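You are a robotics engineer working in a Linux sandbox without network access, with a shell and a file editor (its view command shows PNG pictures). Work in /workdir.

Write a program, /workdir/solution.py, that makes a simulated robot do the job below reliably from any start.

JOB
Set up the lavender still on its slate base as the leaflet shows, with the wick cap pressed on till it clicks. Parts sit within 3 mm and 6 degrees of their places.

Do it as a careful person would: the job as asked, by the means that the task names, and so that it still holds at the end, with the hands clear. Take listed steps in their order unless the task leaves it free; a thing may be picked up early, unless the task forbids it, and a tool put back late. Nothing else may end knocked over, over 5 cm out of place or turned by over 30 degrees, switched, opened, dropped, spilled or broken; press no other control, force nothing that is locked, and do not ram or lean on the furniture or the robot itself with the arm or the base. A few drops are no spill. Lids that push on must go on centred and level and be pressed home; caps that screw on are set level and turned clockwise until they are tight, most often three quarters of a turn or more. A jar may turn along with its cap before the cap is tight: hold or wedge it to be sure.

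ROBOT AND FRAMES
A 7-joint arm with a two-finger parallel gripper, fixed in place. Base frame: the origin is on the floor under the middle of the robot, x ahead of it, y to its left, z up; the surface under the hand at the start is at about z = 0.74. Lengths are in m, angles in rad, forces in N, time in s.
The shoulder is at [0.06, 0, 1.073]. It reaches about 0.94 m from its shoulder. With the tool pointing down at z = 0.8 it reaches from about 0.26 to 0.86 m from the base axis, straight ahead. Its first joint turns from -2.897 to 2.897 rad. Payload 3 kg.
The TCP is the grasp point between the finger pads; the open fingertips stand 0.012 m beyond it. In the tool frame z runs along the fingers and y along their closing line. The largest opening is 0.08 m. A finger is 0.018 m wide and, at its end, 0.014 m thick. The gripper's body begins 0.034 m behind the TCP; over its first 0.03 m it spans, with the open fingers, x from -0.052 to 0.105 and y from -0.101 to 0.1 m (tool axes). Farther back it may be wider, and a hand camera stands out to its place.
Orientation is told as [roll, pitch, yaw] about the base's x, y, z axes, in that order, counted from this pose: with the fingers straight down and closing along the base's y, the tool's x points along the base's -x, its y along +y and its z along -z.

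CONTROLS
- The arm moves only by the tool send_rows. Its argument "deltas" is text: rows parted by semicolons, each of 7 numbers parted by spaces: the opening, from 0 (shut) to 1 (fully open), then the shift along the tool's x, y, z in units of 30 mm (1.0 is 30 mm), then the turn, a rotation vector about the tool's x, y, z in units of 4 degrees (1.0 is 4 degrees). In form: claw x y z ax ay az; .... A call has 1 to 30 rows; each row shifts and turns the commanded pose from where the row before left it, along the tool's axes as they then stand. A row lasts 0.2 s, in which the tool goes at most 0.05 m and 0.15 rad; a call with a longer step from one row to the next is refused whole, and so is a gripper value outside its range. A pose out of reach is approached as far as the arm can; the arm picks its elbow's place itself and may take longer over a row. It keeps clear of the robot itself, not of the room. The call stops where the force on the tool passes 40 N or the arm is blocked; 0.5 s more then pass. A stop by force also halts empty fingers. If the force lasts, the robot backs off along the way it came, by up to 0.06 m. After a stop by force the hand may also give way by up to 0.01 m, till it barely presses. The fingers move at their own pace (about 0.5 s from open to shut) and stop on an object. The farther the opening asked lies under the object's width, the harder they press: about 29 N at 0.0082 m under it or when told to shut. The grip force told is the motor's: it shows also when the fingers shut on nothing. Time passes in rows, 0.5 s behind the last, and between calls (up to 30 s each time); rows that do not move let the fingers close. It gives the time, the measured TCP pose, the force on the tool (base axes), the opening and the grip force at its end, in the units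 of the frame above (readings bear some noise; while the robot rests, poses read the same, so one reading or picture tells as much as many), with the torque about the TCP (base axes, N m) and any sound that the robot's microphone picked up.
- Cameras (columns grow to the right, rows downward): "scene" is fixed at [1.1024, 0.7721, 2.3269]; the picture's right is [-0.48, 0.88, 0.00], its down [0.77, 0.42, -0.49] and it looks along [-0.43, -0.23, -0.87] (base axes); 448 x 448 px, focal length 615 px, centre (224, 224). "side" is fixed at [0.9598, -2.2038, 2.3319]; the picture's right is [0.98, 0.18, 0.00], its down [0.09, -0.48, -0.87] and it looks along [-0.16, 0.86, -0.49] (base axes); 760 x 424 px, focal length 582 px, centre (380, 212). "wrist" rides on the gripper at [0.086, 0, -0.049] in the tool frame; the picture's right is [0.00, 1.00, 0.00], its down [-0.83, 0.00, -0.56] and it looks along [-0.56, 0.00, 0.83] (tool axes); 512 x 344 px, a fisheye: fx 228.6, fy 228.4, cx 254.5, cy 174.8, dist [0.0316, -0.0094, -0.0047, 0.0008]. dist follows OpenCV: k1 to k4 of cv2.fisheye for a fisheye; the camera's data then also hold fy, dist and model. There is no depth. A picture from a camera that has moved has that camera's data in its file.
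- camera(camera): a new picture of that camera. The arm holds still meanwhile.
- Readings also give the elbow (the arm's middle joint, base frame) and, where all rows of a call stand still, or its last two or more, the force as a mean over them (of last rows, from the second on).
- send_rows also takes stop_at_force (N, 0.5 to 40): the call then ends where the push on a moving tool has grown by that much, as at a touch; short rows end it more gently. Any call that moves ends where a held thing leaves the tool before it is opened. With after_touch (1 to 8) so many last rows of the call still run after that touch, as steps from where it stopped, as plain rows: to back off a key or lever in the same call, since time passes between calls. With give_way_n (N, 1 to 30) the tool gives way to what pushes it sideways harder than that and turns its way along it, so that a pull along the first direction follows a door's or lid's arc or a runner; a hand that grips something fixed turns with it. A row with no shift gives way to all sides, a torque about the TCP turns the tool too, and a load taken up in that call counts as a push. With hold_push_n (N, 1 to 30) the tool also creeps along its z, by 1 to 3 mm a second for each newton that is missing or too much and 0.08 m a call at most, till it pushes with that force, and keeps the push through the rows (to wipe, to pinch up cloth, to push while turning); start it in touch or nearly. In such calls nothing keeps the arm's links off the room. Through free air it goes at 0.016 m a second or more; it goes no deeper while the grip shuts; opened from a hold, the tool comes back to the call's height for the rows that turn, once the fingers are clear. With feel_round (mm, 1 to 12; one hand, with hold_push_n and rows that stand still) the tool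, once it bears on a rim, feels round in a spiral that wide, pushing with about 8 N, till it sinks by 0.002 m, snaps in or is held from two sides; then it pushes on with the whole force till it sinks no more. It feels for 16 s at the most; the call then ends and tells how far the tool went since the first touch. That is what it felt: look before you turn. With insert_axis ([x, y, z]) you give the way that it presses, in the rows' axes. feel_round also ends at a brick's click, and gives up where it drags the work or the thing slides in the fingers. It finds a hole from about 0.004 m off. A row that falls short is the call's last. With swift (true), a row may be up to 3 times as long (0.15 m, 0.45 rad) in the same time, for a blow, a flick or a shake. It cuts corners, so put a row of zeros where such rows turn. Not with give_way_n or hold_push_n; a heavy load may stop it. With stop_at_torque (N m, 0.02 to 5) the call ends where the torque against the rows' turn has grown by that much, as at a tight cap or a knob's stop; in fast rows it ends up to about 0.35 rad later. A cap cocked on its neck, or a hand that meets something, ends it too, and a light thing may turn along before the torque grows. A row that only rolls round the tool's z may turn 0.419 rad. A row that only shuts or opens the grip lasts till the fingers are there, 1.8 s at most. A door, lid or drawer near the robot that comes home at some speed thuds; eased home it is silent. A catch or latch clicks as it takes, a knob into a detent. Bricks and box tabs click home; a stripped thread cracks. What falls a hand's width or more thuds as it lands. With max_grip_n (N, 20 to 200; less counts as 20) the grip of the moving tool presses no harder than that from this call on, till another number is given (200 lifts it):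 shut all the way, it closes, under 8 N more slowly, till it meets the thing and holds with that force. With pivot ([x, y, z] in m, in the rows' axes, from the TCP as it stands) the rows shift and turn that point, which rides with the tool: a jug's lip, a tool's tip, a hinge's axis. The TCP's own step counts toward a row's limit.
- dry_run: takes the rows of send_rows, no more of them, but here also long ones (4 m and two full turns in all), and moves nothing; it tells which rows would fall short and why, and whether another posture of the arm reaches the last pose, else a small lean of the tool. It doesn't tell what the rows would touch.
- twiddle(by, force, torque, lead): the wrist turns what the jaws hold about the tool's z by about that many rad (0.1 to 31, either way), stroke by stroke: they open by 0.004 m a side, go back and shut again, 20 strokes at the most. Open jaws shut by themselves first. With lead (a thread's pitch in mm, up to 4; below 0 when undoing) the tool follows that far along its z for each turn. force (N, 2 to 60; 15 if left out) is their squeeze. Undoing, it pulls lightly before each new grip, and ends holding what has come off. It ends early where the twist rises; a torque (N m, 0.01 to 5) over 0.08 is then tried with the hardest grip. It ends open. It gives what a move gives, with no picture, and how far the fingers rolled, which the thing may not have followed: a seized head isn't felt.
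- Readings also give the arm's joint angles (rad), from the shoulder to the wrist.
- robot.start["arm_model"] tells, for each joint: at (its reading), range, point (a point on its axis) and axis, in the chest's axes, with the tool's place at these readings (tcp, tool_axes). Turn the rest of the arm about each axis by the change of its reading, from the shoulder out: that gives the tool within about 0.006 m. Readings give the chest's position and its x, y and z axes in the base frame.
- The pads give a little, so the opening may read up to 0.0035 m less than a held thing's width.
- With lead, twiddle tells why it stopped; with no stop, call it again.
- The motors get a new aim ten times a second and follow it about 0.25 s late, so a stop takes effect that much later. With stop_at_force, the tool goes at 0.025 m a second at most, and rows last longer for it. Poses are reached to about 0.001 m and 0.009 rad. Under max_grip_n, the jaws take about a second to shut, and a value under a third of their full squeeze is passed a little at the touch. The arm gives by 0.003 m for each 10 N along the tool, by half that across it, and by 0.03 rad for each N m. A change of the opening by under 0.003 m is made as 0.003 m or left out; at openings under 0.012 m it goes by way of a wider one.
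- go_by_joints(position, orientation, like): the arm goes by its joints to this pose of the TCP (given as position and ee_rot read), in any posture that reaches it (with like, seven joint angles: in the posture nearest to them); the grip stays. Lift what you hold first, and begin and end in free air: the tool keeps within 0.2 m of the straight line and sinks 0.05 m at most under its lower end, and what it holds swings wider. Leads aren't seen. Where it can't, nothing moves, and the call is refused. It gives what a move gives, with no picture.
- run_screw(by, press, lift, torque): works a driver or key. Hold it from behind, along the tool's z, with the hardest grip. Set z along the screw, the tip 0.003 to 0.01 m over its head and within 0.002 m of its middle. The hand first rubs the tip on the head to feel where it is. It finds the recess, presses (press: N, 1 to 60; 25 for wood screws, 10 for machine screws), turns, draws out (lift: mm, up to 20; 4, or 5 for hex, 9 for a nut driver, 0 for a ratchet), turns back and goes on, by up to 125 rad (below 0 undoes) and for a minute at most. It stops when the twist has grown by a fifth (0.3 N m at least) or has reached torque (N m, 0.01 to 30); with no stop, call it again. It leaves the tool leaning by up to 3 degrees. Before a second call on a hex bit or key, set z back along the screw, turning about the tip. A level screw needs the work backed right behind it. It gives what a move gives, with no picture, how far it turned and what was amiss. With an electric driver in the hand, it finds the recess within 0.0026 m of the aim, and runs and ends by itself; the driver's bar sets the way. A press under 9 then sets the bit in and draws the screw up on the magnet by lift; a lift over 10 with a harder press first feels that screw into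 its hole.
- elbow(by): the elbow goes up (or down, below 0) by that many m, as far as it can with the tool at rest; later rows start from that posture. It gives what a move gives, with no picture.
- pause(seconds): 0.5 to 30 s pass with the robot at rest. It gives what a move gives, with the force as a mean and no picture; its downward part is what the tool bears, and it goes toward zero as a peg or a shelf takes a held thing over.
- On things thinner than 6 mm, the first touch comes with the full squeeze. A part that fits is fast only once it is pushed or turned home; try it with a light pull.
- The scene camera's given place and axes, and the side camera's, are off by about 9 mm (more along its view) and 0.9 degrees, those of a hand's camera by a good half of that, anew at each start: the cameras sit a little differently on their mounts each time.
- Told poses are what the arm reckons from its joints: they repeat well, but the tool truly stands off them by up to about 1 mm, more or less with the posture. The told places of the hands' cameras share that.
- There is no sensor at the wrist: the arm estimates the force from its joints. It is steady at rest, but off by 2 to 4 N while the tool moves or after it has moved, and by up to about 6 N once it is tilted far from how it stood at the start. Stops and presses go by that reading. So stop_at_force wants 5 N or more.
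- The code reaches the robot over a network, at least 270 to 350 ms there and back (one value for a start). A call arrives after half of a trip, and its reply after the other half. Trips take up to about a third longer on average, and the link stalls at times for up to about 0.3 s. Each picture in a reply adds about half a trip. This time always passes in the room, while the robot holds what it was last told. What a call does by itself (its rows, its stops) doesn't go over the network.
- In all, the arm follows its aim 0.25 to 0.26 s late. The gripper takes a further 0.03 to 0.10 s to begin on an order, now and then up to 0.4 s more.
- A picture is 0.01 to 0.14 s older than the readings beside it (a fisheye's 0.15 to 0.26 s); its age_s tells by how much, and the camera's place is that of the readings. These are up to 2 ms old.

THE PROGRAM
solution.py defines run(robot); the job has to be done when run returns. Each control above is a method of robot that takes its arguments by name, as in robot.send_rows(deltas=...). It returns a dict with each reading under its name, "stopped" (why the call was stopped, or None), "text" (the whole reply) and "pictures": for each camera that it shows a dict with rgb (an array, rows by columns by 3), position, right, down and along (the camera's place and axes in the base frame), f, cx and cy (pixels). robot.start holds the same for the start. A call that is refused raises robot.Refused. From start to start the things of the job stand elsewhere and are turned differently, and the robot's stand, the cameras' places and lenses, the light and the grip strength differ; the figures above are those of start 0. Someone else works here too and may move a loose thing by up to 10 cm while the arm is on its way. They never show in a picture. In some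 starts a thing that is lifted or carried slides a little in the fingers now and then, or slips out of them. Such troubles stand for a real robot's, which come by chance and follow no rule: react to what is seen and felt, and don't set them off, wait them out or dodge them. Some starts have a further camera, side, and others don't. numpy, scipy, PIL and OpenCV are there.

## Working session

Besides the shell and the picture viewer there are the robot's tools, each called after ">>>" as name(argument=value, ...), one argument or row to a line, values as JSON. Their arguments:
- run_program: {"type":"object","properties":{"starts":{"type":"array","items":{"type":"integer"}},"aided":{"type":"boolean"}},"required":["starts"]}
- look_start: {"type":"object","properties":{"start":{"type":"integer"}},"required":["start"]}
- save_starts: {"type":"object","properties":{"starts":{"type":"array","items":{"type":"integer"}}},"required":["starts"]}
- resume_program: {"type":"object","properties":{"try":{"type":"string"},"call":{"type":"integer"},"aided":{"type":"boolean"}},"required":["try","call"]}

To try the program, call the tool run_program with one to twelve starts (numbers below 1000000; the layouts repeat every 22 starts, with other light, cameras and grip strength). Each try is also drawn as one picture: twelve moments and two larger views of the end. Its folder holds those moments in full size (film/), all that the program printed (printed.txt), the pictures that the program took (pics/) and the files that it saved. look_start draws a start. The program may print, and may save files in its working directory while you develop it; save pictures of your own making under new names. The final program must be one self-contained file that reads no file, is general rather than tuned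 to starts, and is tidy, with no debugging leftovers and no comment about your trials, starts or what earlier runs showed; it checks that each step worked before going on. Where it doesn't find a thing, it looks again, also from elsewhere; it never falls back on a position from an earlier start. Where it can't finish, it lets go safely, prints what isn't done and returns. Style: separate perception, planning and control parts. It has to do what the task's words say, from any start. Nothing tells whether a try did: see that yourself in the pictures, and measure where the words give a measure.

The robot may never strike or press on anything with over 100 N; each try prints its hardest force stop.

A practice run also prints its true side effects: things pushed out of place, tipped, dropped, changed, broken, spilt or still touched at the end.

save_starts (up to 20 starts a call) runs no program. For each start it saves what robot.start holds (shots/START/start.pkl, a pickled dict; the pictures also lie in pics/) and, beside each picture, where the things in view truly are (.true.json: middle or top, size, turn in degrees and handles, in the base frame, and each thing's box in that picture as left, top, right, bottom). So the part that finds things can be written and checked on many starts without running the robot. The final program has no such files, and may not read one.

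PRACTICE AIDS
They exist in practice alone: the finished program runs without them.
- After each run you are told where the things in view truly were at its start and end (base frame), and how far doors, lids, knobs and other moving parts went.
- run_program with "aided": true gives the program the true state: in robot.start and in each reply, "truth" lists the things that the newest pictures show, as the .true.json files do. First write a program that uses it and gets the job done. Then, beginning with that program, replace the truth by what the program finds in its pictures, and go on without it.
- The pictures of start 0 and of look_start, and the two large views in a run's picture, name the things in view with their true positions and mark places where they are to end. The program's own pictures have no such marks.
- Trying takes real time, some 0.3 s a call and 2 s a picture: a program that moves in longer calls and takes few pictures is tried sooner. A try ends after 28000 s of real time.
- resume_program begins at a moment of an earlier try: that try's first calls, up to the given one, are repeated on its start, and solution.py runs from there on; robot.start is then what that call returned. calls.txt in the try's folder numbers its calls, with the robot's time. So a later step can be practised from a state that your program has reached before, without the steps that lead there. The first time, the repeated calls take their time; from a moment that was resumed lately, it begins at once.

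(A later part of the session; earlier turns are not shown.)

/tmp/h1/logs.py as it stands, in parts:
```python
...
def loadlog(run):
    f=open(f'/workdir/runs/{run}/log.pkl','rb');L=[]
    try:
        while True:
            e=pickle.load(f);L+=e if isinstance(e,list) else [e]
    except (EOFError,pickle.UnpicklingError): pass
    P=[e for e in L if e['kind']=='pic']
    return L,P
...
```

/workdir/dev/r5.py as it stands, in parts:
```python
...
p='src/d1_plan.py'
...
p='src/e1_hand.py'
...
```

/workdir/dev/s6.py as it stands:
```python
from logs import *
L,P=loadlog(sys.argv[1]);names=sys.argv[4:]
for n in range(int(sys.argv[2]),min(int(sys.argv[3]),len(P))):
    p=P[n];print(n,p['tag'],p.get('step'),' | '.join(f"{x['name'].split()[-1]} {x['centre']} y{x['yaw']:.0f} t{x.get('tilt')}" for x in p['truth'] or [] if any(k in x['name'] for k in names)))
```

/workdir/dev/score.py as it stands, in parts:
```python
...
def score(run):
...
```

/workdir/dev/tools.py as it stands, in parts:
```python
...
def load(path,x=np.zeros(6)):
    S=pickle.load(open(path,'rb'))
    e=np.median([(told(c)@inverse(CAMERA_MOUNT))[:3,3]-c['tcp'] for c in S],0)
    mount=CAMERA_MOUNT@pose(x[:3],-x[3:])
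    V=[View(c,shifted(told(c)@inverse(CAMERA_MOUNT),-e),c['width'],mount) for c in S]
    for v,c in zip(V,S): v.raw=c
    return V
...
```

```bash
cd /workdir/dev; python s6.py 026_start50 76 99 cartridge column slate | cut -c1-200; python s6.py 026_start51 70 99 coil bucket slate | cut -c1-200; python - <<'EOF'
import json,glob
t=json.load(open(sorted(glob.glob('/workdir/shots/0/pics/*scene*true.json'))[0]))
print(json.dumps(t)[:1500])
EOF
```

```text
76 measure coil base [0.469, 0.501, 0.751] y-48 t0 | column [0.42, 0.554, 0.905] y126 t0 | cartridge [0.412, 0.27, 0.753] y-108 t0
77 line_up cartridge base [0.469, 0.501, 0.751] y-48 t0 | column [0.42, 0.554, 0.905] y126 t0 | cartridge [0.412, 0.27, 0.753] y-108 t0
78 take cartridge base [0.469, 0.501, 0.751] y-48 t0 | column [0.42, 0.554, 0.905] y126 t0 | cartridge [0.412, 0.27, 0.753] y-108 t0
79 check_load cartridge base [0.469, 0.501, 0.751] y-48 t0 | column [0.42, 0.554, 0.905] y126 t0 | cartridge [0.42, 0.553, 0.976] y-85 t0
80 measure cartridge base [0.469, 0.501, 0.751] y-48 t0 | column [0.42, 0.554, 0.905] y126 t0 | cartridge [0.42, 0.552, 0.906] y-84 t0
81 line_up head base [0.469, 0.501, 0.751] y-48 t0 | column [0.42, 0.554, 0.905] y126 t0 | cartridge [0.42, 0.552, 0.906] y-84 t0
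82 take head base [0.469, 0.501, 0.751] y-48 t0 | column [0.42, 0.554, 0.905] y126 t0 | cartridge [0.42, 0.552, 0.906] y-84 t0
83 check_load head base [0.469, 0.501, 0.751] y-48 t0 | column [0.42, 0.554, 0.905] y126 t0 | cartridge [0.42, 0.552, 0.906] y-84 t0
84 measure head base [0.469, 0.501, 0.751] y-48 t0 | column [0.42, 0.554, 0.905] y126 t0 | cartridge [0.42, 0.552, 0.906] y-84 t0
85 line_up pipe base [0.469, 0.501, 0.751] y-48 t0 | column [0.42, 0.554, 0.905] y126 t0 | cartridge [0.42, 0.552, 0.906] y-84 t0
86 take pipe base [0.469, 0.501, 0.751] y-48 t0 | column [0.42, 0.554, 0.905] y126 t0 | cartridge [0.42, 0.552, 0.906] y-84 t0
87 check_load pipe base [0.469, 0.501, 0.751] y-48 t0 | column [0.42, 0.554, 0.905] y126 t0 | cartridge [0.42, 0.552, 0.906] y-84 t0
88 measure pipe base [0.469, 0.501, 0.751] y-48 t0 | column [0.42, 0.554, 0.905] y126 t0 | cartridge [0.42, 0.552, 0.906] y-83 t0
89 views_from pipe base [0.469, 0.501, 0.751] y-48 t0 | column [0.42, 0.554, 0.905] y126 t0 | cartridge [0.42, 0.552, 0.906] y-83 t0
90 views_from pipe base [0.469, 0.501, 0.751] y-48 t0 | column [0.42, 0.554, 0.905] y126 t0 | cartridge [0.42, 0.552, 0.906] y-83 t0
91 views_from pipe base [0.469, 0.501, 0.751] y-48 t0 | column [0.42, 0.554, 0.905] y126 t0 | cartridge [0.42, 0.552, 0.906] y-83 t0
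92 views_from pipe base [0.469, 0.501, 0.751] y-48 t0 | column [0.42, 0.554, 0.905] y126 t0 | cartridge [0.42, 0.552, 0.906] y-83 t0
70 line_up bucket base [0.432, 0.409, 0.751] y-48 t0 | bucket [0.576, 0.103, 0.775] y38 t0
71 take bucket base [0.432, 0.409, 0.751] y-48 t0 | bucket [0.576, 0.103, 0.775] y38 t0
72 check_load bucket base [0.432, 0.409, 0.751] y-48 t0 | bucket [0.482, 0.356, 0.888] y62 t0 | coil [0.812, 0.218, 0.783] y116 t0
73 measure bucket base [0.432, 0.409, 0.751] y-48 t0 | bucket [0.481, 0.355, 0.849] y62 t0 | coil [0.812, 0.218, 0.783] y116 t0
74 line_up column base [0.432, 0.409, 0.751] y-48 t0 | bucket [0.481, 0.355, 0.849] y62 t0
75 take column base [0.432, 0.409, 0.751] y-48 t0 | bucket [0.481, 0.355, 0.849] y62 t0 | coil [0.812, 0.218, 0.783] y116 t0
76 check_load column base [0.432, 0.409, 0.751] y-48 t0 | bucket [0.481, 0.355, 0.849] y62 t0 | coil [0.812, 0.218, 0.783] y116 t0
77 measure column base [0.432, 0.409, 0.751] y-48 t0 | bucket [0.481, 0.355, 0.849] y62 t0 | coil [0.812, 0.218, 0.783] y116 t0
78 line_up coil base [0.432, 0.409, 0.751] y-48 t0 | bucket [0.481, 0.355, 0.849] y62 t0 | coil [0.812, 0.218, 0.783] y116 t0
79 take coil base [0.432, 0.409, 0.751] y-48 t0 | bucket [0.481, 0.355, 0.849] y62 t0 | coil [0.812, 0.218, 0.783] y116 t0
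80 check_load coil base [0.432, 0.409, 0.751] y-48 t0 | bucket [0.481, 0.355, 0.849] y62 t0 | coil [0.481, 0.355, 0.957] y-48 t0
81 measure coil base [0.432, 0.409, 0.751] y-48 t0 | bucket [0.481, 0.355, 0.849] y62 t0 | coil [0.482, 0.357, 0.869] y-48 t0
82 line_up cartridge base [0.432, 0.409, 0.751] y-48 t0 | bucket [0.481, 0.355, 0.849] y62 t0
83 take cartridge base [0.432, 0.409, 0.751] y-48 t0 | bucket [0.481, 0.355, 0.849] y62 t0
84 check_load cartridge base [0.432, 0.409, 0.751] y-48 t0 | bucket [0.481, 0.355, 0.849] y62 t0 | coil [0.482, 0.357, 0.869] y-48 t0
85 measure cartridge base [0.432, 0.409, 0.751] y-48 t0 | bucket [0.481, 0.355, 0.849] y62 t0 | coil [0.482, 0.357, 0.869] y-48 t0
86 measure cartridge base [0.432, 0.409, 0.751] y-48 t0 | bucket [0.481, 0.355, 0.849] y62 t0 | coil [0.482, 0.357, 0.869] y-48 t0
87 line_up head base [0.432, 0.409, 0.751] y-48 t0 | bucket [0.481, 0.355, 0.849] y62 t0 | coil [0.482, 0.357, 0.869] y-48 t0
88 take head base [0.432, 0.409, 0.751] y-48 t0 | bucket [0.481, 0.355, 0.849] y62 t0 | coil [0.482, 0.357, 0.869] y-48 t0
89 check_load head base [0.432, 0.409, 0.751] y-48 t0 | bucket [0.481, 0.355, 0.849] y62 t0 | coil [0.482, 0.357, 0.869] y-48 t0
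90 measure head base [0.432, 0.409, 0.751] y-48 t0 | bucket [0.481, 0.355, 0.849] y62 t0 | coil [0.482, 0.357, 0.869] y-48 t0
91 line_up pipe base [0.432, 0.409, 0.751] y-48 t0 | bucket [0.481, 0.355, 0.849] y62 t0 | coil [0.482, 0.357, 0.869] y-48 t0
92 take pipe base [0.432, 0.409, 0.751] y-48 t0 | bucket [0.481, 0.355, 0.849] y62 t0 | coil [0.482, 0.357, 0.869] y-48 t0
93 check_load pipe base [0.432, 0.409, 0.751] y-48 t0 | bucket [0.481, 0.355, 0.849] y62 t0 | coil [0.482, 0.357, 0.869] y-48 t0
94 measure pipe base [0.432, 0.409, 0.751] y-48 t0 | bucket [0.481, 0.355, 0.849] y62 t0 | coil [0.483, 0.356, 0.869] y-48 t0
95 views_from pipe base [0.432, 0.409, 0.751] y-48 t0 | bucket [0.481, 0.355, 0.849] y62 t0 | coil [0.483, 0.356, 0.869] y-48 t0
96 views_from pipe base [0.432, 0.409, 0.751] y-48 t0 | bucket [0.481, 0.355, 0.849] y62 t0 | coil [0.483, 0.356, 0.869] y-48 t0
97 views_from pipe base [0.432, 0.409, 0.751] y-48 t0 | bucket [0.481, 0.355, 0.849] y62 t0 | coil [0.483, 0.356, 0.869] y-48 t0
98 views_from pipe base [0.432, 0.409, 0.751] y-48 t0 | bucket [0.481, 0.355, 0.849] y62 t0 | coil [0.483, 0.356, 0.869] y-48 t0
{"time_s": 0.0, "things": [{"name": "slate base", "centre": [0.445, 0.445, 0.751], "size": [0.3, 0.14, 0.022], "yaw": -45.0, "tilt": 0, "foot_top_z": [0.74, 0.762], "box": [165, 237, 282, 310]}, {"name": "iron leg", "centre": [0.066, 0.529, 0.785], "size": [0.014, 0.014, 0.072], "yaw": -40.0, "tilt": 0, "foot_top_z": [0.749, 0.821], "box": [304, 170, 311, 184]}, {"name": "iron leg", "centre": [0.097, 0.503, 0.785], "size": [0.014, 0.014, 0.072], "yaw": -40.0, "tilt": 0, "foot_top_z": [0.749, 0.821], "box": [293, 175, 299, 189]}, {"name": "iron leg", "centre": [0.128, 0.478, 0.785], "size": [0.014, 0.014, 0.072], "yaw": -40.0, "tilt": 0, "foot_top_z":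 [0.749, 0.821], "box": [280, 179, 287, 193]}, {"name": "iron leg", "centre": [0.094, 0.563, 0.785], "size": [0.014, 0.014, 0.072], "yaw": -40.0, "tilt": 0, "foot_top_z": [0.749, 0.821], "box": [311, 182, 318, 196]}, {"name": "iron leg", "centre": [0.125, 0.537, 0.785], "size": [0.014, 0.014, 0.072], "yaw": -40.0, "tilt": 0, "foot_top_z": [0.749, 0.821], "box": [299, 186, 306, 200]}, {"name": "iron leg", "centre": [0.156, 0.512, 0.785], "size": [0.014, 0.014, 0.072], "yaw": -40.0, "tilt": 0, "foot_top_z": [0.749, 0.821], "box": [287, 191, 293, 204]}, {"name": "trivet ring", "centre": [0.57, 0.557, 0.747], "size": [0.103, 0.109, 0.014], "yaw": -56.0, "tilt": 0, "foot_top_z": [0.74, 0.754], "box": [238, 339, 252, 349]}, {"name": "trivet ring", "centre": [0.167, 0.676, 0.747], "size": [0.103, 0.109, 0.014], "yaw": -53.0, "tilt": 0, "
```

```bash
cd /workdir/dev; cat > s33.py <<'EOF'
from logs import *
from score import score
from collections import defaultdict
from multiprocessing import Pool
def one(run):
    L,P=loadlog(run);o=score(run);m={};miss={}
    for e in L:
        if e['kind']=='measure': m[e['step']]=np.linalg.norm(e['off'][:2,3])*1000
        if e['kind']=='sunk' and 'miss' in e: miss[e['step']]=np.linalg.norm(e['miss'][:2])*1000
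    return [(k,v[0],m.get(k,np.nan),miss.get(k,np.nan),abs(v[3]),run) for k,v in o.items() if v[0]<10]
runs=[r.split('/')[-1] for p in ('019','020','023','026') for r in sorted(glob.glob(f'/workdir/runs/{p}*'))]
with Pool(2) as p: R=sum(p.map(one,runs),[])
pickle.dump(R,open('/tmp/s33.pkl','wb'))
D=defaultdict(list)
for k,*v,run in R: D['leg' if k.startswith('leg') else k].append(v)
for k,v in D.items():
    v=np.array(v);f=lambda c:'%.1f %.1f %.1f'%tuple(np.nanpercentile(v[:,c],[50,90,100]))
    print(f'{k:11s} n{len(v):3d} true {f(0)} | measured {f(1)} | miss {f(2)} | yaw {f(3)}')
print([(k,round(t,1),round(m,1),r) for k,t,m,_,_,r in R if t>2.3])
EOF
python s33.py 2>/dev/null
```

```text
burner      n 32 true 0.7 1.2 1.9 | measured 0.6 0.9 1.1 | miss 0.7 1.1 1.3 | yaw 0.0 0.0 0.0
beaker      n 32 true 1.1 1.8 3.1 | measured 0.9 1.3 1.6 | miss 0.6 1.1 1.5 | yaw 0.0 0.0 0.0
leg         n191 true 0.7 1.4 1.9 | measured 0.7 1.1 2.2 | miss 0.6 1.0 1.4 | yaw 0.0 0.0 0.0
flame ring  n 31 true 0.7 1.3 1.6 | measured 0.6 0.9 1.3 | miss 0.6 0.9 1.3 | yaw 0.0 1.0 1.0
drop ring   n 31 true 1.0 1.4 1.7 | measured 0.6 1.0 1.4 | miss 0.7 1.1 1.6 | yaw 0.0 1.0 1.0
boiler      n 31 true 0.9 1.8 2.4 | measured 0.6 1.4 1.6 | miss 0.7 1.2 1.2 | yaw 0.0 0.0 0.0
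bucket      n 31 true 1.0 1.9 2.7 | measured 0.9 1.6 2.1 | miss 0.6 0.9 1.3 | yaw 0.0 0.0 0.0
column      n 31 true 0.8 1.3 2.2 | measured 0.7 1.1 1.5 | miss 0.5 0.9 1.1 | yaw 0.0 0.0 0.0
cartridge   n 30 true 1.2 2.8 5.3 | measured 1.0 1.7 8.3 | miss nan nan nan | yaw 0.0 0.0 0.0
head        n 28 true 1.0 1.6 2.0 | measured 0.7 1.2 1.6 | miss 0.5 1.1 1.7 | yaw 0.0 0.0 0.0
wick cap    n 12 true 0.7 1.0 1.5 | measured 1.1 1.6 1.7 | miss 0.4 0.7 0.8 | yaw 0.0 0.0 0.0
coil        n 13 true 1.2 2.3 2.6 | measured 1.1 1.8 2.1 | miss 0.9 1.4 2.1 | yaw 0.0 2.8 5.0
pipe        n 12 true 1.0 2.2 6.1 | measured 0.9 1.3 1.6 | miss 0.7 1.0 1.4 | yaw 0.0 1.0 4.0
[('cartridge', np.float64(2.6), np.float64(0.4), '019_start22'), ('boiler', np.float64(2.4), np.float64(0.9), '019_start24'), ('cartridge', np.float64(5.3), np.float64(8.3), '020_start30'), ('beaker', np.float64(3.1), np.float64(1.2), '020_start31'), ('coil', np.float64(2.3), np.float64(1.0), '020_start33'), ('cartridge', np.float64(2.9), np.float64(1.8), '020_start33'), ('pipe', np.float64(6.1), np.float64(1.2), '020_start33'), ('bucket', np.float64(2.7), np.float64(2.1), '023_start38'), ('cartridge', np.float64(2.7), np.float64(1.7), '023_start38'), ('cartridge', np.float64(2.9), np.float64(1.8), '026_start50'), ('coil', np.float64(2.6), np.float64(1.4), '026_start51')]
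```

```bash
cd /workdir/dev; grep -l "next_transfer" *.py | grep -v sol; wc -l h[1-5].py; cat h4.py | cut -c1-220; cat x3.py
```

```text
h6.py
q5.py
  21 h1.py
   6 h2.py
  14 h3.py
   8 h4.py
  16 h5.py
  65 total
from logs import *
L,P=loadlog('010_start10');i=[k for k,e in enumerate(P) if e['tag']=='trouble'][0]
v=mkview(P[i],P);ims=[P[i]['picture']['rgb']]
L6,P6=loadlog('010_start6');ims.append(pic(P6,'trouble',0)['picture']['rgb'])
c=v.project(np.array([0.447,0.544,0.747]));print(c)
ims.append(overlay(v,[Body(LEG,upright((0,0,5)))],box=(*c,60),size=344))
ims.append(cv2.resize(cv2.imread('/workdir/pics/leaflet.png')[...,::-1],(512,344)) if __import__('os').path.exists('/workdir/pics/leaflet.png') else ims[-1])
mont(ims,2,'../view/m.png')

_run = run
def run(robot):
    table = {0.4012: "BEAKER", 0.4198: "PIPE", -0.0169: "BURNER COLUMN", 0.3938: "BEAKER LEG HEAD",
             0.4546: "CAP CARTRIDGE", -0.0694: "BEAKER RING",
             0.2984: "LEG COLUMN CARTRIDGE", 0.1888: "CAP LEG PIPE"}
    key = min(table, key=lambda x: abs(x - robot.start["position"][0]))
    DEV["rng"] = np.random.default_rng(int(abs(key) * 1e4))
    DEV["drops"] = table[key].split()
    print("drops", DEV["drops"])
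    _run(robot)
```

```bash
cd /workdir/dev; wc -l src/*.py; cat src/d3_choice.py
```

```text
   125 src/a_base.py
   300 src/b1_shapes.py
    84 src/b2_parts.py
   154 src/c1_see.py
    26 src/c2_cal.py
   258 src/c3_find.py
   445 src/c4_scene.py
   303 src/d1_plan.py
   152 src/d2_parts.py
   128 src/d3_choice.py
   179 src/e1_hand.py
   468 src/f1_job.py
    43 src/g_dev.py
  2665 total


class Strategy:
    """Chooses which part to move next, how to hold it and where to bring it."""

    HARD = 7.0
    NEIGHBOURHOOD = 0.2

    def __init__(self, arm, scene, hand):
        self.arm, self.scene, self.hand, self.shunned = arm, scene, hand, []

    def planner(self, *without):
        return Planner(self.arm, self.scene.level, self.scene.bodies(*without))

    def grips(self, body):
        """Grips like those of the shunned transfers are less welcome."""
        grips = next(step.grips for step in self.scene.steps if step.shape is body.shape)
        grips = grips + (side_grips(body.shape) if tilt_of(body.frame) > 0.3 else [])
        for failed in (other.grip.tool for other in self.shunned if other.body.shape is body.shape):
            grips = [replace(grip, cost=grip.cost + 3)
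                     if gap(grip.tool, failed) < 15 * MM and angle_between(grip.tool, failed) < 0.25
                     else grip for grip in grips]
        return grips

    def has_routes(self, transfer):
        body, grip, step = transfer.body, transfer.grip, transfer.step
        taken, load = transfer.tool(body), Body(body.shape, inverse(grip.tool))
        rise = HEADROOM + (step.depth - step.drop if step else SETTING_DEPTH)
        return (self.planner().route(self.hand.tool, grip.backed_off(taken), grip.opening)
                and self.planner(body).route(raised(taken, LOOK_HEIGHT),
                                             raised(transfer.target @ grip.tool, rise),
                                             grip.width, load))

    def routed(self, plan):
        """What `plan` gives, planned again for as long as there are no routes for it."""
        for _ in range(6):
            transfer = plan()
            if transfer is None or self.has_routes(transfer):
                return transfer
            self.shunned.append(transfer)
        return None

    def targets(self, step):
        return raised(self.scene.slate.frame @ step.place, step.drop) @ step.shape.turns()

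    def direct(self, steps, bodies):
        """The best transfer of one of these bodies to the place of one of these steps."""
        transfers = []
        for step, body in itertools.product(steps, bodies):
            transfer = self.planner(body).transfer([body], self.grips(body), self.targets(step))
            transfers += [replace(transfer, step=step)] if transfer else []
        return min(transfers, key=lambda transfer: transfer.cost, default=None)

    def parking(self, planner, bodies, options):
        """The best transfer of one of these bodies to one of these parkings."""
        if not (bodies and options):
            return None
        return planner.transfer(bodies, self.grips(bodies[0]), [option.frame for option in options],
                                np.array([option.cost for option in options]))

    def aside(self, body, away_from=None):
        """The transfer that stands this body in a holder or on a free spot. Where there is
        none, one that lays it so that it can be stood up from there."""
        shape, planner = body.shape, self.planner(body)
        options = parkings(body, planner.free_spots(self.scene.ground), planner)
        options += [Parking(holder @ turn, Body(shape, holder))
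                    for holder in self.scene.empty_holders(shape) for turn in shape.turns()]
        options = [option for option in options if away_from is None
                   or level_gap(option.frame, away_from.frame) > self.NEIGHBOURHOOD + 0.02]
        standing = [option for option in options if option.rest.stands]
        transfer = self.routed(lambda: self.parking(planner, [body], standing))
        if transfer or body.stands:
            return transfer
        standing += [Parking(frame, Body(shape, frame)) for step in self.scene.open_steps(shape)
                     for frame in self.targets(step)]
        lying = [option for option in options if not option.rest.stands]
        rests = list(dict.fromkeys(option.rest for option in lying))
        onward = self.parking(planner, rests, standing)
        if onward is None:
            return None
        useful = [replace(option, cost=option.cost + 8 * (not option.rest.same_as(onward.body)))
                  for option in lying if option.rest.lies_like(onward.body)
                  and (option.rest.same_as(onward.body) or not option.rest.lies_like(body))]
        return self.routed(lambda: self.parking(planner, [body], useful))

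    def part_walled_in(self):
        """A loose part that will be hard to get at once the parts before it are built in."""
        ahead = copy.copy(self.scene)
        ahead.loose, ahead.placed = list(ahead.loose), dict(ahead.placed)
        for step in ahead.steps[:-1]:
            bodies = [body for body in ahead.loose if body.shape is step.shape]
            if step.name in ahead.placed or not bodies:
                continue
            if step.shape is not LEG:
                transfer = Strategy(self.arm, ahead, self.hand).direct([step], bodies[:1])
                if transfer is None or transfer.cost > self.HARD:
                    return bodies[0]
            ahead.loose.remove(bodies[0])
            ahead.placed[step.name] = Body(step.shape, step.place)
        return None

    def next_transfer(self, step):
        """Other loose parts are first cleared off the slate, from the top down. A stray part
        comes before the others of its kind, and may go to any of their places. One that can't
        go straight to its place is set aside; failing that, its neighbours are moved first."""
        scene = self.scene
        on_slate = [body for body in scene.loose if scene.slate.covers(body.middle[None])[0]]
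        top = max(on_slate, key=lambda body: body.middle[2], default=None)
        if top and top.shape is not step.shape and (transfer := self.aside(top)):
            return transfer
        bodies = [body for body in scene.loose if body.shape is step.shape]
        if not bodies:
            raise Trouble(f"the {step.name} is missing")
        strays = [body for body in bodies if body in on_slate or not body.stands][:1]
        steps = scene.open_steps(step.shape) if strays else [step]
        wanted = (strays or bodies)[0]
        twins = [body for body in bodies if body is not wanted]
        distances = {body: level_gap(body.frame, wanted.frame) for body in scene.loose}
        neighbours = [body for body in sorted(distances, key=distances.get)[1:]
                      if distances[body] < self.NEIGHBOURHOOD]
        transfer = (self.routed(lambda: self.direct(steps, strays or bodies))
                    or self.aside(wanted)
                    or self.routed(lambda: self.direct([step], twins))
                    or next(filter(None, (self.aside(body, wanted) for body in neighbours)), None))
        if transfer is None:
            scene.forget(wanted)
            raise Trouble(f"there is no way to take the {step.name}", wanted.middle)
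        return transfer
```

```bash
cd /workdir/dev; cat src/f1_job.py
```

```text
# ======================================================================================
# The job
# ======================================================================================

class Scout:
    """Carries the camera about to find things."""

    SURVEY_HEIGHT = 1.05
    # Azimuth (degrees) and distance from the shoulder.
    SURVEY_STOPS = [(0, 0.40), (24, 0.40), (48, 0.40), (72, 0.40), (96, 0.40),
                    (92, 0.62), (70, 0.62), (48, 0.62), (26, 0.62), (4, 0.62)]
    SURVEY_STRETCH = (0.4, 0.4), 0.6
    # Over a spot: drawn in by, twist, pitch.
    CALIBRATION_STOPS = [(0.03, -1.4, 0), (0, 0, 0.35), (0.05, 0, -0.15),
                         (0, 1.5, 0), (0, 3.0, 0), (0, 3.0, -0.3)]
    ROUND_STOPS = [(0, -1.4, 0), (0.02, 0, 0), (0, 1.5, 0), (0, 3.0, 0)]
    # Where a stop is hard to reach: higher by, leaning outward by, drawn in by.
    MAKESHIFTS = np.array(list(itertools.product(
        (0, 0.04, 0.08, 0.12), (0, 0.15, 0.3, 0.45), (0, -0.05, 0.05, 0.1))))

    def __init__(self, station):
        self.station, self.scene, self.surveys = station, station.scene, 0

    def views_from(self, tools):
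        station, views = self.station, []
        station.hand.set_fingers(Hand.SPAN)
        for tool in tools:
            path = station.route(tool)
            try:
                if path is not None:
                    station.hand.travel(path)
                    views.append(station.camera.look())
            except Blocked:
                station.hand.withdraw()
        return views

    def survey(self):
        """Views of the whole table, from other places each time."""
        aside, twist = [(0, 0), (10, 0.7), (-8, -0.7)][self.surveys % 3]
        self.surveys += 1
        arm, height = self.station.arm, self.SURVEY_HEIGHT
        return self.views_from(arm.tool_at(np.radians(azimuth + aside), distance, height, twist)
                               for azimuth, distance in self.SURVEY_STOPS)

    def look_round(self, spot, stops=ROUND_STOPS):
        """Close views of a spot from all sides. Where the arm needs it, the hand stays
        higher, leans outward or stands off the spot."""
        arm, scene, tools = self.station.arm, self.scene, []
        azimuth, distance = arm.polar(pose(spot) @ DOWN)[:2]
        tops = [body.cloud()[:, 2].max() for body in scene.near(pose(spot))
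                if body.shape is not LEAFLET]
        height = max(0.16, max(tops, default=0) + 0.045 - scene.level)
        costs = np.abs(self.MAKESHIFTS) @ [10, 2, 10]
        for drawn_in, twist, pitch in stops:
            options = []
            for rise, lean, off in self.MAKESHIFTS:
                back = drawn_in + off + (height + rise) * np.tan(lean)
                options.append(arm.tool_at(azimuth, distance - back, scene.level + height + rise,
                                           twist, -lean * np.sin(twist),
                                           pitch - lean * np.cos(twist)))
            tools.append(options[np.argmin(0.4 * arm.solve(options)[0] + costs)])
        return self.views_from(tools)

    def explore(self):
        """Finds the slate, calibrates the camera on it and finds the parts."""
        camera, scene = self.station.camera, self.scene
        for _ in range(4):
            scene.slate, scene.fixtures = None, []
            views = self.survey()
            camera.learn_colours(views)
            if self.find_base(views) and self.calibrate(views):
                break
        else:
            raise Trouble("the slate wasn't found")
        found = scene.take_stock(views, *self.SURVEY_STRETCH) or self.follow_leads([])
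        if not (found or any(self.search() for _ in range(3))):
            raise Trouble(f"not to be found: {', '.join(step.name for step in scene.missing())}")

    def find_base(self, views):
        scene = self.scene
        volume = ColourVolume(views, *self.SURVEY_STRETCH, scene.level)
        scene.slate = find_slate(volume, views)
        if scene.slate:
            scene.fixtures += filter(None, [find_leaflet(volume, views, [scene.slate])])
        return scene.slate

    def calibrate(self, earlier_views):
        views = self.look_round(self.scene.slate.middle, self.CALIBRATION_STOPS)
        camera, slate = self.station.camera, self.scene.slate
        for _ in range(3):
            mount, slate, spread = calibrate(views, slate)
            dev_note("cal", spread=spread, mount=mount, slate=slate.frame)  # DEV
            camera.remount(mount if spread < 2 else CAMERA_MOUNT, views + earlier_views)
        self.scene.slate = slate
        return spread < 0.35

    def examine(self, spot, visited):
        visited.append(spot[:2])
        views = self.look_round(spot)
        self.scene.inspect_near(views, spot)
        return bool(views) and self.scene.take_stock(views, spot, 0.22)

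    def follow_leads(self, visited):
        """Looks closer at the likeliest spots not yet visited, till all is accounted for."""
        for _ in range(3):
            lead, _ = best_of(fit for fit in self.scene.leads if all(
                np.linalg.norm(fit[0].middle[:2] - spot) > 0.05 for spot in visited))
            if lead is None:
                return False
            if self.examine(lead.middle, visited):
                return True
        return False

    def search(self, spot=None):
        """Looks round the spot and then, while something is missing, all over the table.
        Tells whether everything is accounted for."""
        scene, visited = self.scene, []
        scene.leads, scene.hunches = [], []
        return (spot is not None and (self.examine(spot, visited) or self.follow_leads(visited))
                or scene.take_stock(self.survey(), *self.SURVEY_STRETCH)
                or self.follow_leads(visited) or scene.go_by_hunches())


class Fitter:
    """Takes parts and sets them down. The load is the held part in the tool's frame."""

    SEATED = 1.8 * MM

    def __init__(self, station):
        self.station, self.hand, self.scene = station, station.hand, station.scene
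        self.look = station.camera.look
        self.transfer, self.load, self.load_as_taken = None, None, None
        self.nudges = 0

    # ---- Taking a part -------------------------------------------------------------------

    def line_up(self, plan):
        """Brings the hand over the part of the transfer that `plan` gives and finds the part
        there exactly. Where it turns out to be turned or shifted, plans again."""
        scene, turn = self.scene, np.pi
        for _ in range(5):
            self.transfer = transfer = plan()
            if transfer is None:
                raise Trouble("there is no way to take the part")
            expected, grip = transfer.body, transfer.grip
            self.hand.set_fingers(grip.opening)
            self.station.go(grip.backed_off(transfer.tool(expected)))
            if not (expected.stands and expected.shape in (RING, COIL)):
                turn = 0.12
            views, others = [self.look()], scene.near(expected.frame, expected)
            body, quality = settle(expected, views, 6 * MM, others, turn)
            if quality < 0.55:
                body, quality = best_of([(body, quality), settle(expected, views, 14 * MM, others)])
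            dev_note("look", body=body, was=expected, quality=quality, grip=grip.tool, cost=transfer.cost, to=transfer.step and transfer.step.name)  # DEV
            if quality < PLAUSIBLE:
                raise Trouble("a part isn't where it was", expected.middle)
            body = trued(body, views, others)
            scene.loose[scene.loose.index(expected)] = transfer.body = body
            if (angle_between(expected.frame, body.frame) < 0.1
                    and gap(expected.frame, body.frame) < 7 * MM):
                return transfer
            turn = 0.12
        raise Trouble("a part can't be made out", expected.middle)

    def take(self):
        hand, transfer = self.hand, self.transfer
        body, grip = transfer.body, transfer.grip
        goal = transfer.tool(body)
        way = goal[:3, :3] @ grip.way
        hand.approach(goal, np.array([40, 22, 8, 0]) * MM, way)
        if gap(hand.tool, goal) > 2.5 * MM or not hand.grasp(grip.width):
            hand.set_fingers(grip.opening)
            hand.withdraw(way=way)
            raise Blocked("the fingers didn't get hold of a part", body.middle)
        view = self.look()
        self.scene.forget(body)
        held = inverse(view.tool) @ body.frame @ transfer.turn
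        dev_note("shut", held=held, shown=refine(body, [view], IN_SEAT)[1])  # DEV
        centred = (inverse(grip.tool) - held)[1, 3]
        self.load = self.load_as_taken = Body(body.shape, shifted(held, (0, centred, 0)))
        hand.withdraw()

    # ---- Setting it down -----------------------------------------------------------------

    def check_load(self, touched):
        view = self.look()
        self.load = fit_load(self.load, view, self.scene.near(view.tool), touched)
        return view

    def carry(self, target, depth, again):
        """Brings the load over the target. Gives a view from there."""
        self.station.go(raised(target @ inverse(self.load.frame), depth + HEADROOM), self.load)
        return self.check_load(touched=again)

    def slate_in(self, view, *in_front):
        scene, others = self.scene, [*in_front, *self.scene.built()]
        guess, _ = search(scene.slate, [view], shifts_within(4 * MM, MM), others)
        kept, moved = (refine(slate, [view], ON_TABLE, others) for slate in (scene.slate, guess))
        slate, shown = moved if moved[1] > kept[1] + 0.06 else kept
        dev_note("slate", slate=slate, was=scene.slate, shown=shown)  # DEV
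        if shown < 0.45:
            raise Trouble("the slate isn't where it was", scene.slate.middle)
        if gap(slate.frame, scene.slate.frame) > 1.5 * MM:
            scene.slate = slate
        return slate

    def insert(self, target, depth, feel):
        """Lowers the load into its seat at the target. Gives how far it then stands proud,
        or how far a push made it slip past the seat. A push would only tilt the pipe."""
        hand, goal = self.hand, target @ inverse(self.load.frame)

        def proud():
            return (hand.tool @ self.load.frame - target)[2, 3]

        if (hand.approach(goal, depth + np.array([16, 8, 2.5]) * MM)
                and not hand.sink((hand.tool - goal)[2, 3] + 8 * MM)):
            self.load = self.load_as_taken
            dev_note("sunk", touched=False)  # DEV
            return np.inf
        dev_note("sunk", proud=proud() * 1000, miss=(hand.tool @ self.load.frame - target)[:3, 3])  # DEV
        if proud() > self.SEATED:
            self.check_load(touched=True)
        if proud() <= self.SEATED:
            return proud()
        if self.load.shape is not PIPE:
            hand.press(10)
            dev_note("pushed", proud=proud() * 1000)  # DEV
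        if proud() > self.SEATED and feel:
            hand.press(10, rows=5, feel_round=4)
            dev_note("felt", proud=proud() * 1000, text=hand.reading["text"])  # DEV
        return abs(proud())

    def hover(self, target):
        """Lowers the load to a target at which it is to touch nothing."""
        goal = target @ inverse(self.load.frame)
        return 0.0 if self.hand.approach(goal, np.array([24, 16, 11, 5, 0]) * MM) else np.inf

    def install(self):
        scene, hand, step = self.scene, self.hand, self.transfer.step
        turn = inverse(raised(scene.slate.frame @ step.place, step.drop)) @ self.transfer.target
        place = scene.seat(step) @ turn
        for attempt in range(3):
            view = self.carry(scene.slate.frame @ place, step.depth, again=attempt > 0)
            slate = self.slate_in(view, Body(step.shape, view.tool @ self.load.frame))
            if step.drop:
                proud = self.hover(raised(slate.frame @ place, step.drop))
            else:
                proud = self.insert(slate.frame @ place, step.depth, feel=attempt > 0)
            if (proud < np.clip(0.4 * step.depth, 3 * MM, 4.5 * MM)
                    or step.shape is CAP and hand.heard_click):
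                break
            hand.withdraw(step.depth + HEADROOM)
        else:
            raise Trouble(f"the {step.name} won't go in", slate.middle)
        hand.let_go(self.transfer.grip)
        scene.placed[step.name] = Body(step.shape, place)
        if not step.drop and (proud > self.SEATED and step.shape is not CAP
                              or self.measure(step) > SITS_WELL):
            raise Trouble(f"the {step.name} may sit badly", (slate.frame @ place)[:3, 3])

    def set_down(self, target, anyway=False):
        """Sets the load down on the table or in a holder; it has to be found again."""
        for attempt in range(3):
            if attempt:
                self.hand.withdraw(SETTING_DEPTH + HEADROOM)
            self.carry(target, SETTING_DEPTH, again=attempt > 0)
            if self.insert(target, SETTING_DEPTH, feel=attempt > 0) < 6 * MM:
                break
        else:
            if not anyway:
                raise Blocked("a part can't be set down there", target[:3, 3])
        self.hand.let_go(self.transfer.grip)
        self.scene.last_rests[self.load.shape].append(target)

    # ---- Finishing and checking a step ---------------------------------------------------

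    def measure(self, step):
        """The placed part, as a view from where the hand is shows it."""
        scene, view = self.scene, self.look()
        slate, others = self.slate_in(view), scene.built(step.name)
        part = Body(step.shape, slate.frame @ scene.placed[step.name].frame)
        part, _ = search(part, [view], shifts_within(3 * MM if step.drop else MM, 0.5 * MM), others)
        part, shown = refine(part, [view], IN_SEAT, others)
        part = trued(part, [view], others)
        dev_note("measure", off=inverse(slate.frame @ step.place) @ part.frame, shown=shown, misfit=misfit(part.frame, slate.frame @ scene.aim(step), step.shape))  # DEV
        if step.shape is BEAKER: dev_note("mouth", shown=mouth_shown(part, [view]))  # DEV
        if shown < LEAST_SHOWN[step.shape] or not looks_right(part, view, others):
            raise Trouble(f"the {step.name} isn't seen in its place", part.middle)
        scene.placed[step.name] = Body(step.shape, inverse(slate.frame) @ part.frame)
        return misfit(part.frame, slate.frame @ scene.aim(step), step.shape)

    def stance_over(self, step, height, opening, frame=None, asides=(0,)):
        """Brings the hand over a placed part, or over another frame on the slate. Gives the
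        pose at which the lowest edge of the fingertips is at this height on its axis, or
        else off it by one of `asides`."""
        frame = self.scene.placed[step.name].frame if frame is None else frame
        part, grips = Body(step.shape, self.scene.slate.frame @ frame), []
        for pitch, aside in itertools.product(np.radians(range(-32, 33, 8)), asides):
            edge = pose((aside * np.sign(pitch), 0, height)) @ tip(pitch) @ DOWN
            tool = edge @ pose((9 * MM * np.sign(pitch), 0, -12 * MM))
            grips.append(Grip(tool, opening - 14 * MM, upward(tool), 20 * aside))
        planner = self.station.planner(step.name)
        transfer = planner.transfer([part], grips, part.frame @ part.shape.turns())
        if transfer is None:
            raise Trouble(f"the {step.name} can't be reached")
        self.hand.set_fingers(opening)
        self.station.go(raised(transfer.tool(part), 30 * MM))
        return transfer.tool(part)

    def touch(self, goal):
        hand = self.hand
        if hand.approach(goal, np.array([16, 8, 3]) * MM) and hand.sink(8 * MM):
            return
        hand.withdraw()
        raise Trouble("the fingertips didn't meet the part where it should be")

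    def press_home(self, step):
        """Presses on the cap, to both sides of its wick, till it clicks."""
        hand = self.hand
        self.touch(self.stance_over(step, 18 * MM, 12.5 * MM))
        for force in (12, 18, 22, 26, 30):
            if hand.heard_click:
                break
            hand.press(force)
        dev_note("pressed", clicked=hand.heard_click, force=force)  # DEV
        hand.withdraw()
        if not hand.heard_click:
            raise Trouble(f"the {step.name} didn't click")

    def centre(self, step):
        """Slides a part that was let fall to the middle of its place with a light touch."""
        scene = self.scene
        self.touch(self.stance_over(step, step.shape.high[2], 0, asides=np.arange(0, 13, 4) * MM))
        off = (scene.placed[step.name].frame - step.place)[:3, 3] * [1, 1, 0]
        self.hand.press(4, -scene.slate.frame[:3, :3] @ off)
        self.hand.withdraw()
        self.hand.set_fingers(Hand.SPAN)

    def topple(self, step):
        """Tips a part that fell on its side onto its foot, by a stroke over the edge that
        stands out of the seat."""
        scene, hand = self.scene, self.hand
        axis = scene.placed[step.name].frame[:3, 2]
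        beside = shifted(step.place, 38 * MM * axis)
        start = raised(self.stance_over(step, step.depth + 4 * MM, 0, beside), -2 * MM)
        end = shifted(start, -44 * MM * scene.slate.frame[:3, :3] @ axis)
        if hand.approach(start, np.array([16, 8, 3, 0]) * MM):
            hand.follow(straight(start, end, 3 * MM), stop_at_force=6)
        hand.withdraw()
        hand.set_fingers(Hand.SPAN)
        scene.placed[step.name] = Body(step.shape, step.place)

    def finish(self, step):
        """Does what is left to do for a part that has been placed."""
        if step.shape is CAP and not self.hand.heard_click:
            self.press_home(step)
        if step.drop:
            if tilt_of(self.scene.placed[step.name].frame) > 1:
                self.topple(step)
            for _ in range(5):
                if self.measure(step) < min(0.6 + 0.05 * self.nudges, 1):
                    return
                self.nudges += 1
                self.centre(step)
            raise Trouble(f"the {step.name} sits badly")


class Job:
    """Takes the leaflet's steps in their order and deals with what goes wrong."""

    ROUNDS_A_STEP, VAIN_SEARCHES = 12, 4

    def __init__(self, robot):
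        self.station = Station(robot)
        self.scout, self.fitter = Scout(self.station), Fitter(self.station)
        self.hand, self.scene = self.station.hand, self.station.scene
        self.strategy = Strategy(self.station.arm, self.scene, self.hand)
        self.looked_ahead = False

    def undone(self):
        return [step for step in self.scene.steps if step.name not in self.scene.finished]

    def move_part(self, plan):
        """One transfer, as `plan` gives it. If it fails, the part goes back to where it was."""
        fitter = self.fitter
        try:
            transfer = fitter.line_up(plan)
            fitter.take()
            if transfer.step:
                fitter.install()
            else:
                fitter.set_down(transfer.target)
                self.scout.search(apply(transfer.target, transfer.body.shape.middle))
        except Trouble as trouble:
            if isinstance(trouble, Blocked):
                self.strategy.shunned.append(fitter.transfer)
            if self.hand.held_width:
                self.hand.withdraw(30 * MM)
                fitter.set_down(transfer.body.frame @ transfer.turn, anyway=True)
                self.scene.loose.append(transfer.body)
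            body = fitter.transfer and fitter.transfer.body
            if body in self.scene.loose and not body.stands:
                self.scene.forget(body)
            raise

    def look_ahead(self):
        """Before the still grows tall, moves a part out from behind it."""
        body = self.strategy.part_walled_in()
        self.looked_ahead = body is None or self.strategy.aside(body) is None
        if not self.looked_ahead:
            self.move_part(lambda: self.strategy.aside(self.scene.loose_near(body)))

    def advance(self):
        """Finishes a part that has been placed, or else moves the next one."""
        undone = self.undone()
        step = next((step for step in undone if step.name in self.scene.placed), undone[0])
        if step.name in self.scene.placed:
            self.fitter.finish(step)
            self.scene.finished.add(step.name)
            self.strategy.shunned.clear()
        elif step.shape is LEG and not self.looked_ahead:
            self.look_ahead()
        else:
            self.move_part(lambda: self.strategy.next_transfer(step))
        if not self.undone():
            self.scout.search(self.scene.slate.middle)

    def run(self):
        self.scout.explore()
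        rounds, in_vain = Counter(), 0
        while self.undone():
            name = self.undone()[0].name
            DEV["step"] = name  # DEV
            dev_state(self)  # DEV
            rounds[name] += 1
            if rounds[name] > self.ROUNDS_A_STEP or in_vain >= self.VAIN_SEARCHES:
                raise Trouble(f"the {name} has been tried often enough")
            try:
                self.advance()
            except Trouble as trouble:
                print(f"At the {name}: {trouble}.")
                dev_note("trouble", what=str(trouble), tool=self.hand.tool)  # DEV
                dev_scene(self.scene, "before")  # DEV
                spot = self.hand.tool[:3, 3] if trouble.spot is None else trouble.spot
                self.step_back(40 * MM)
                in_vain = 0 if self.scout.search(spot) else in_vain + 1

    def step_back(self, height=0.1):
        """Sets down whatever is still held, and takes the hand away."""
        hand = self.hand
        if hand.held_width:
            hand.sink(hand.tool[2, 3] - self.scene.level)
            hand.set_fingers(hand.width + 14 * MM)
        hand.withdraw(height)


def run(robot):
    DEV["on"] = True; DEV["start"] = {k: v for k, v in robot.start.items() if k in ("arm_model", "chest position")}  # DEV
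    job = Job(robot)
    for part in (job.run, job.step_back):
        try:
            part()
        except (Trouble, robot.Refused) as trouble:
            print(f"Stopped: {trouble}.")
    undone = [step.name for step in job.undone()]
    print(f"Not done: {', '.join(undone)}." if undone else "The still is set up.")
```

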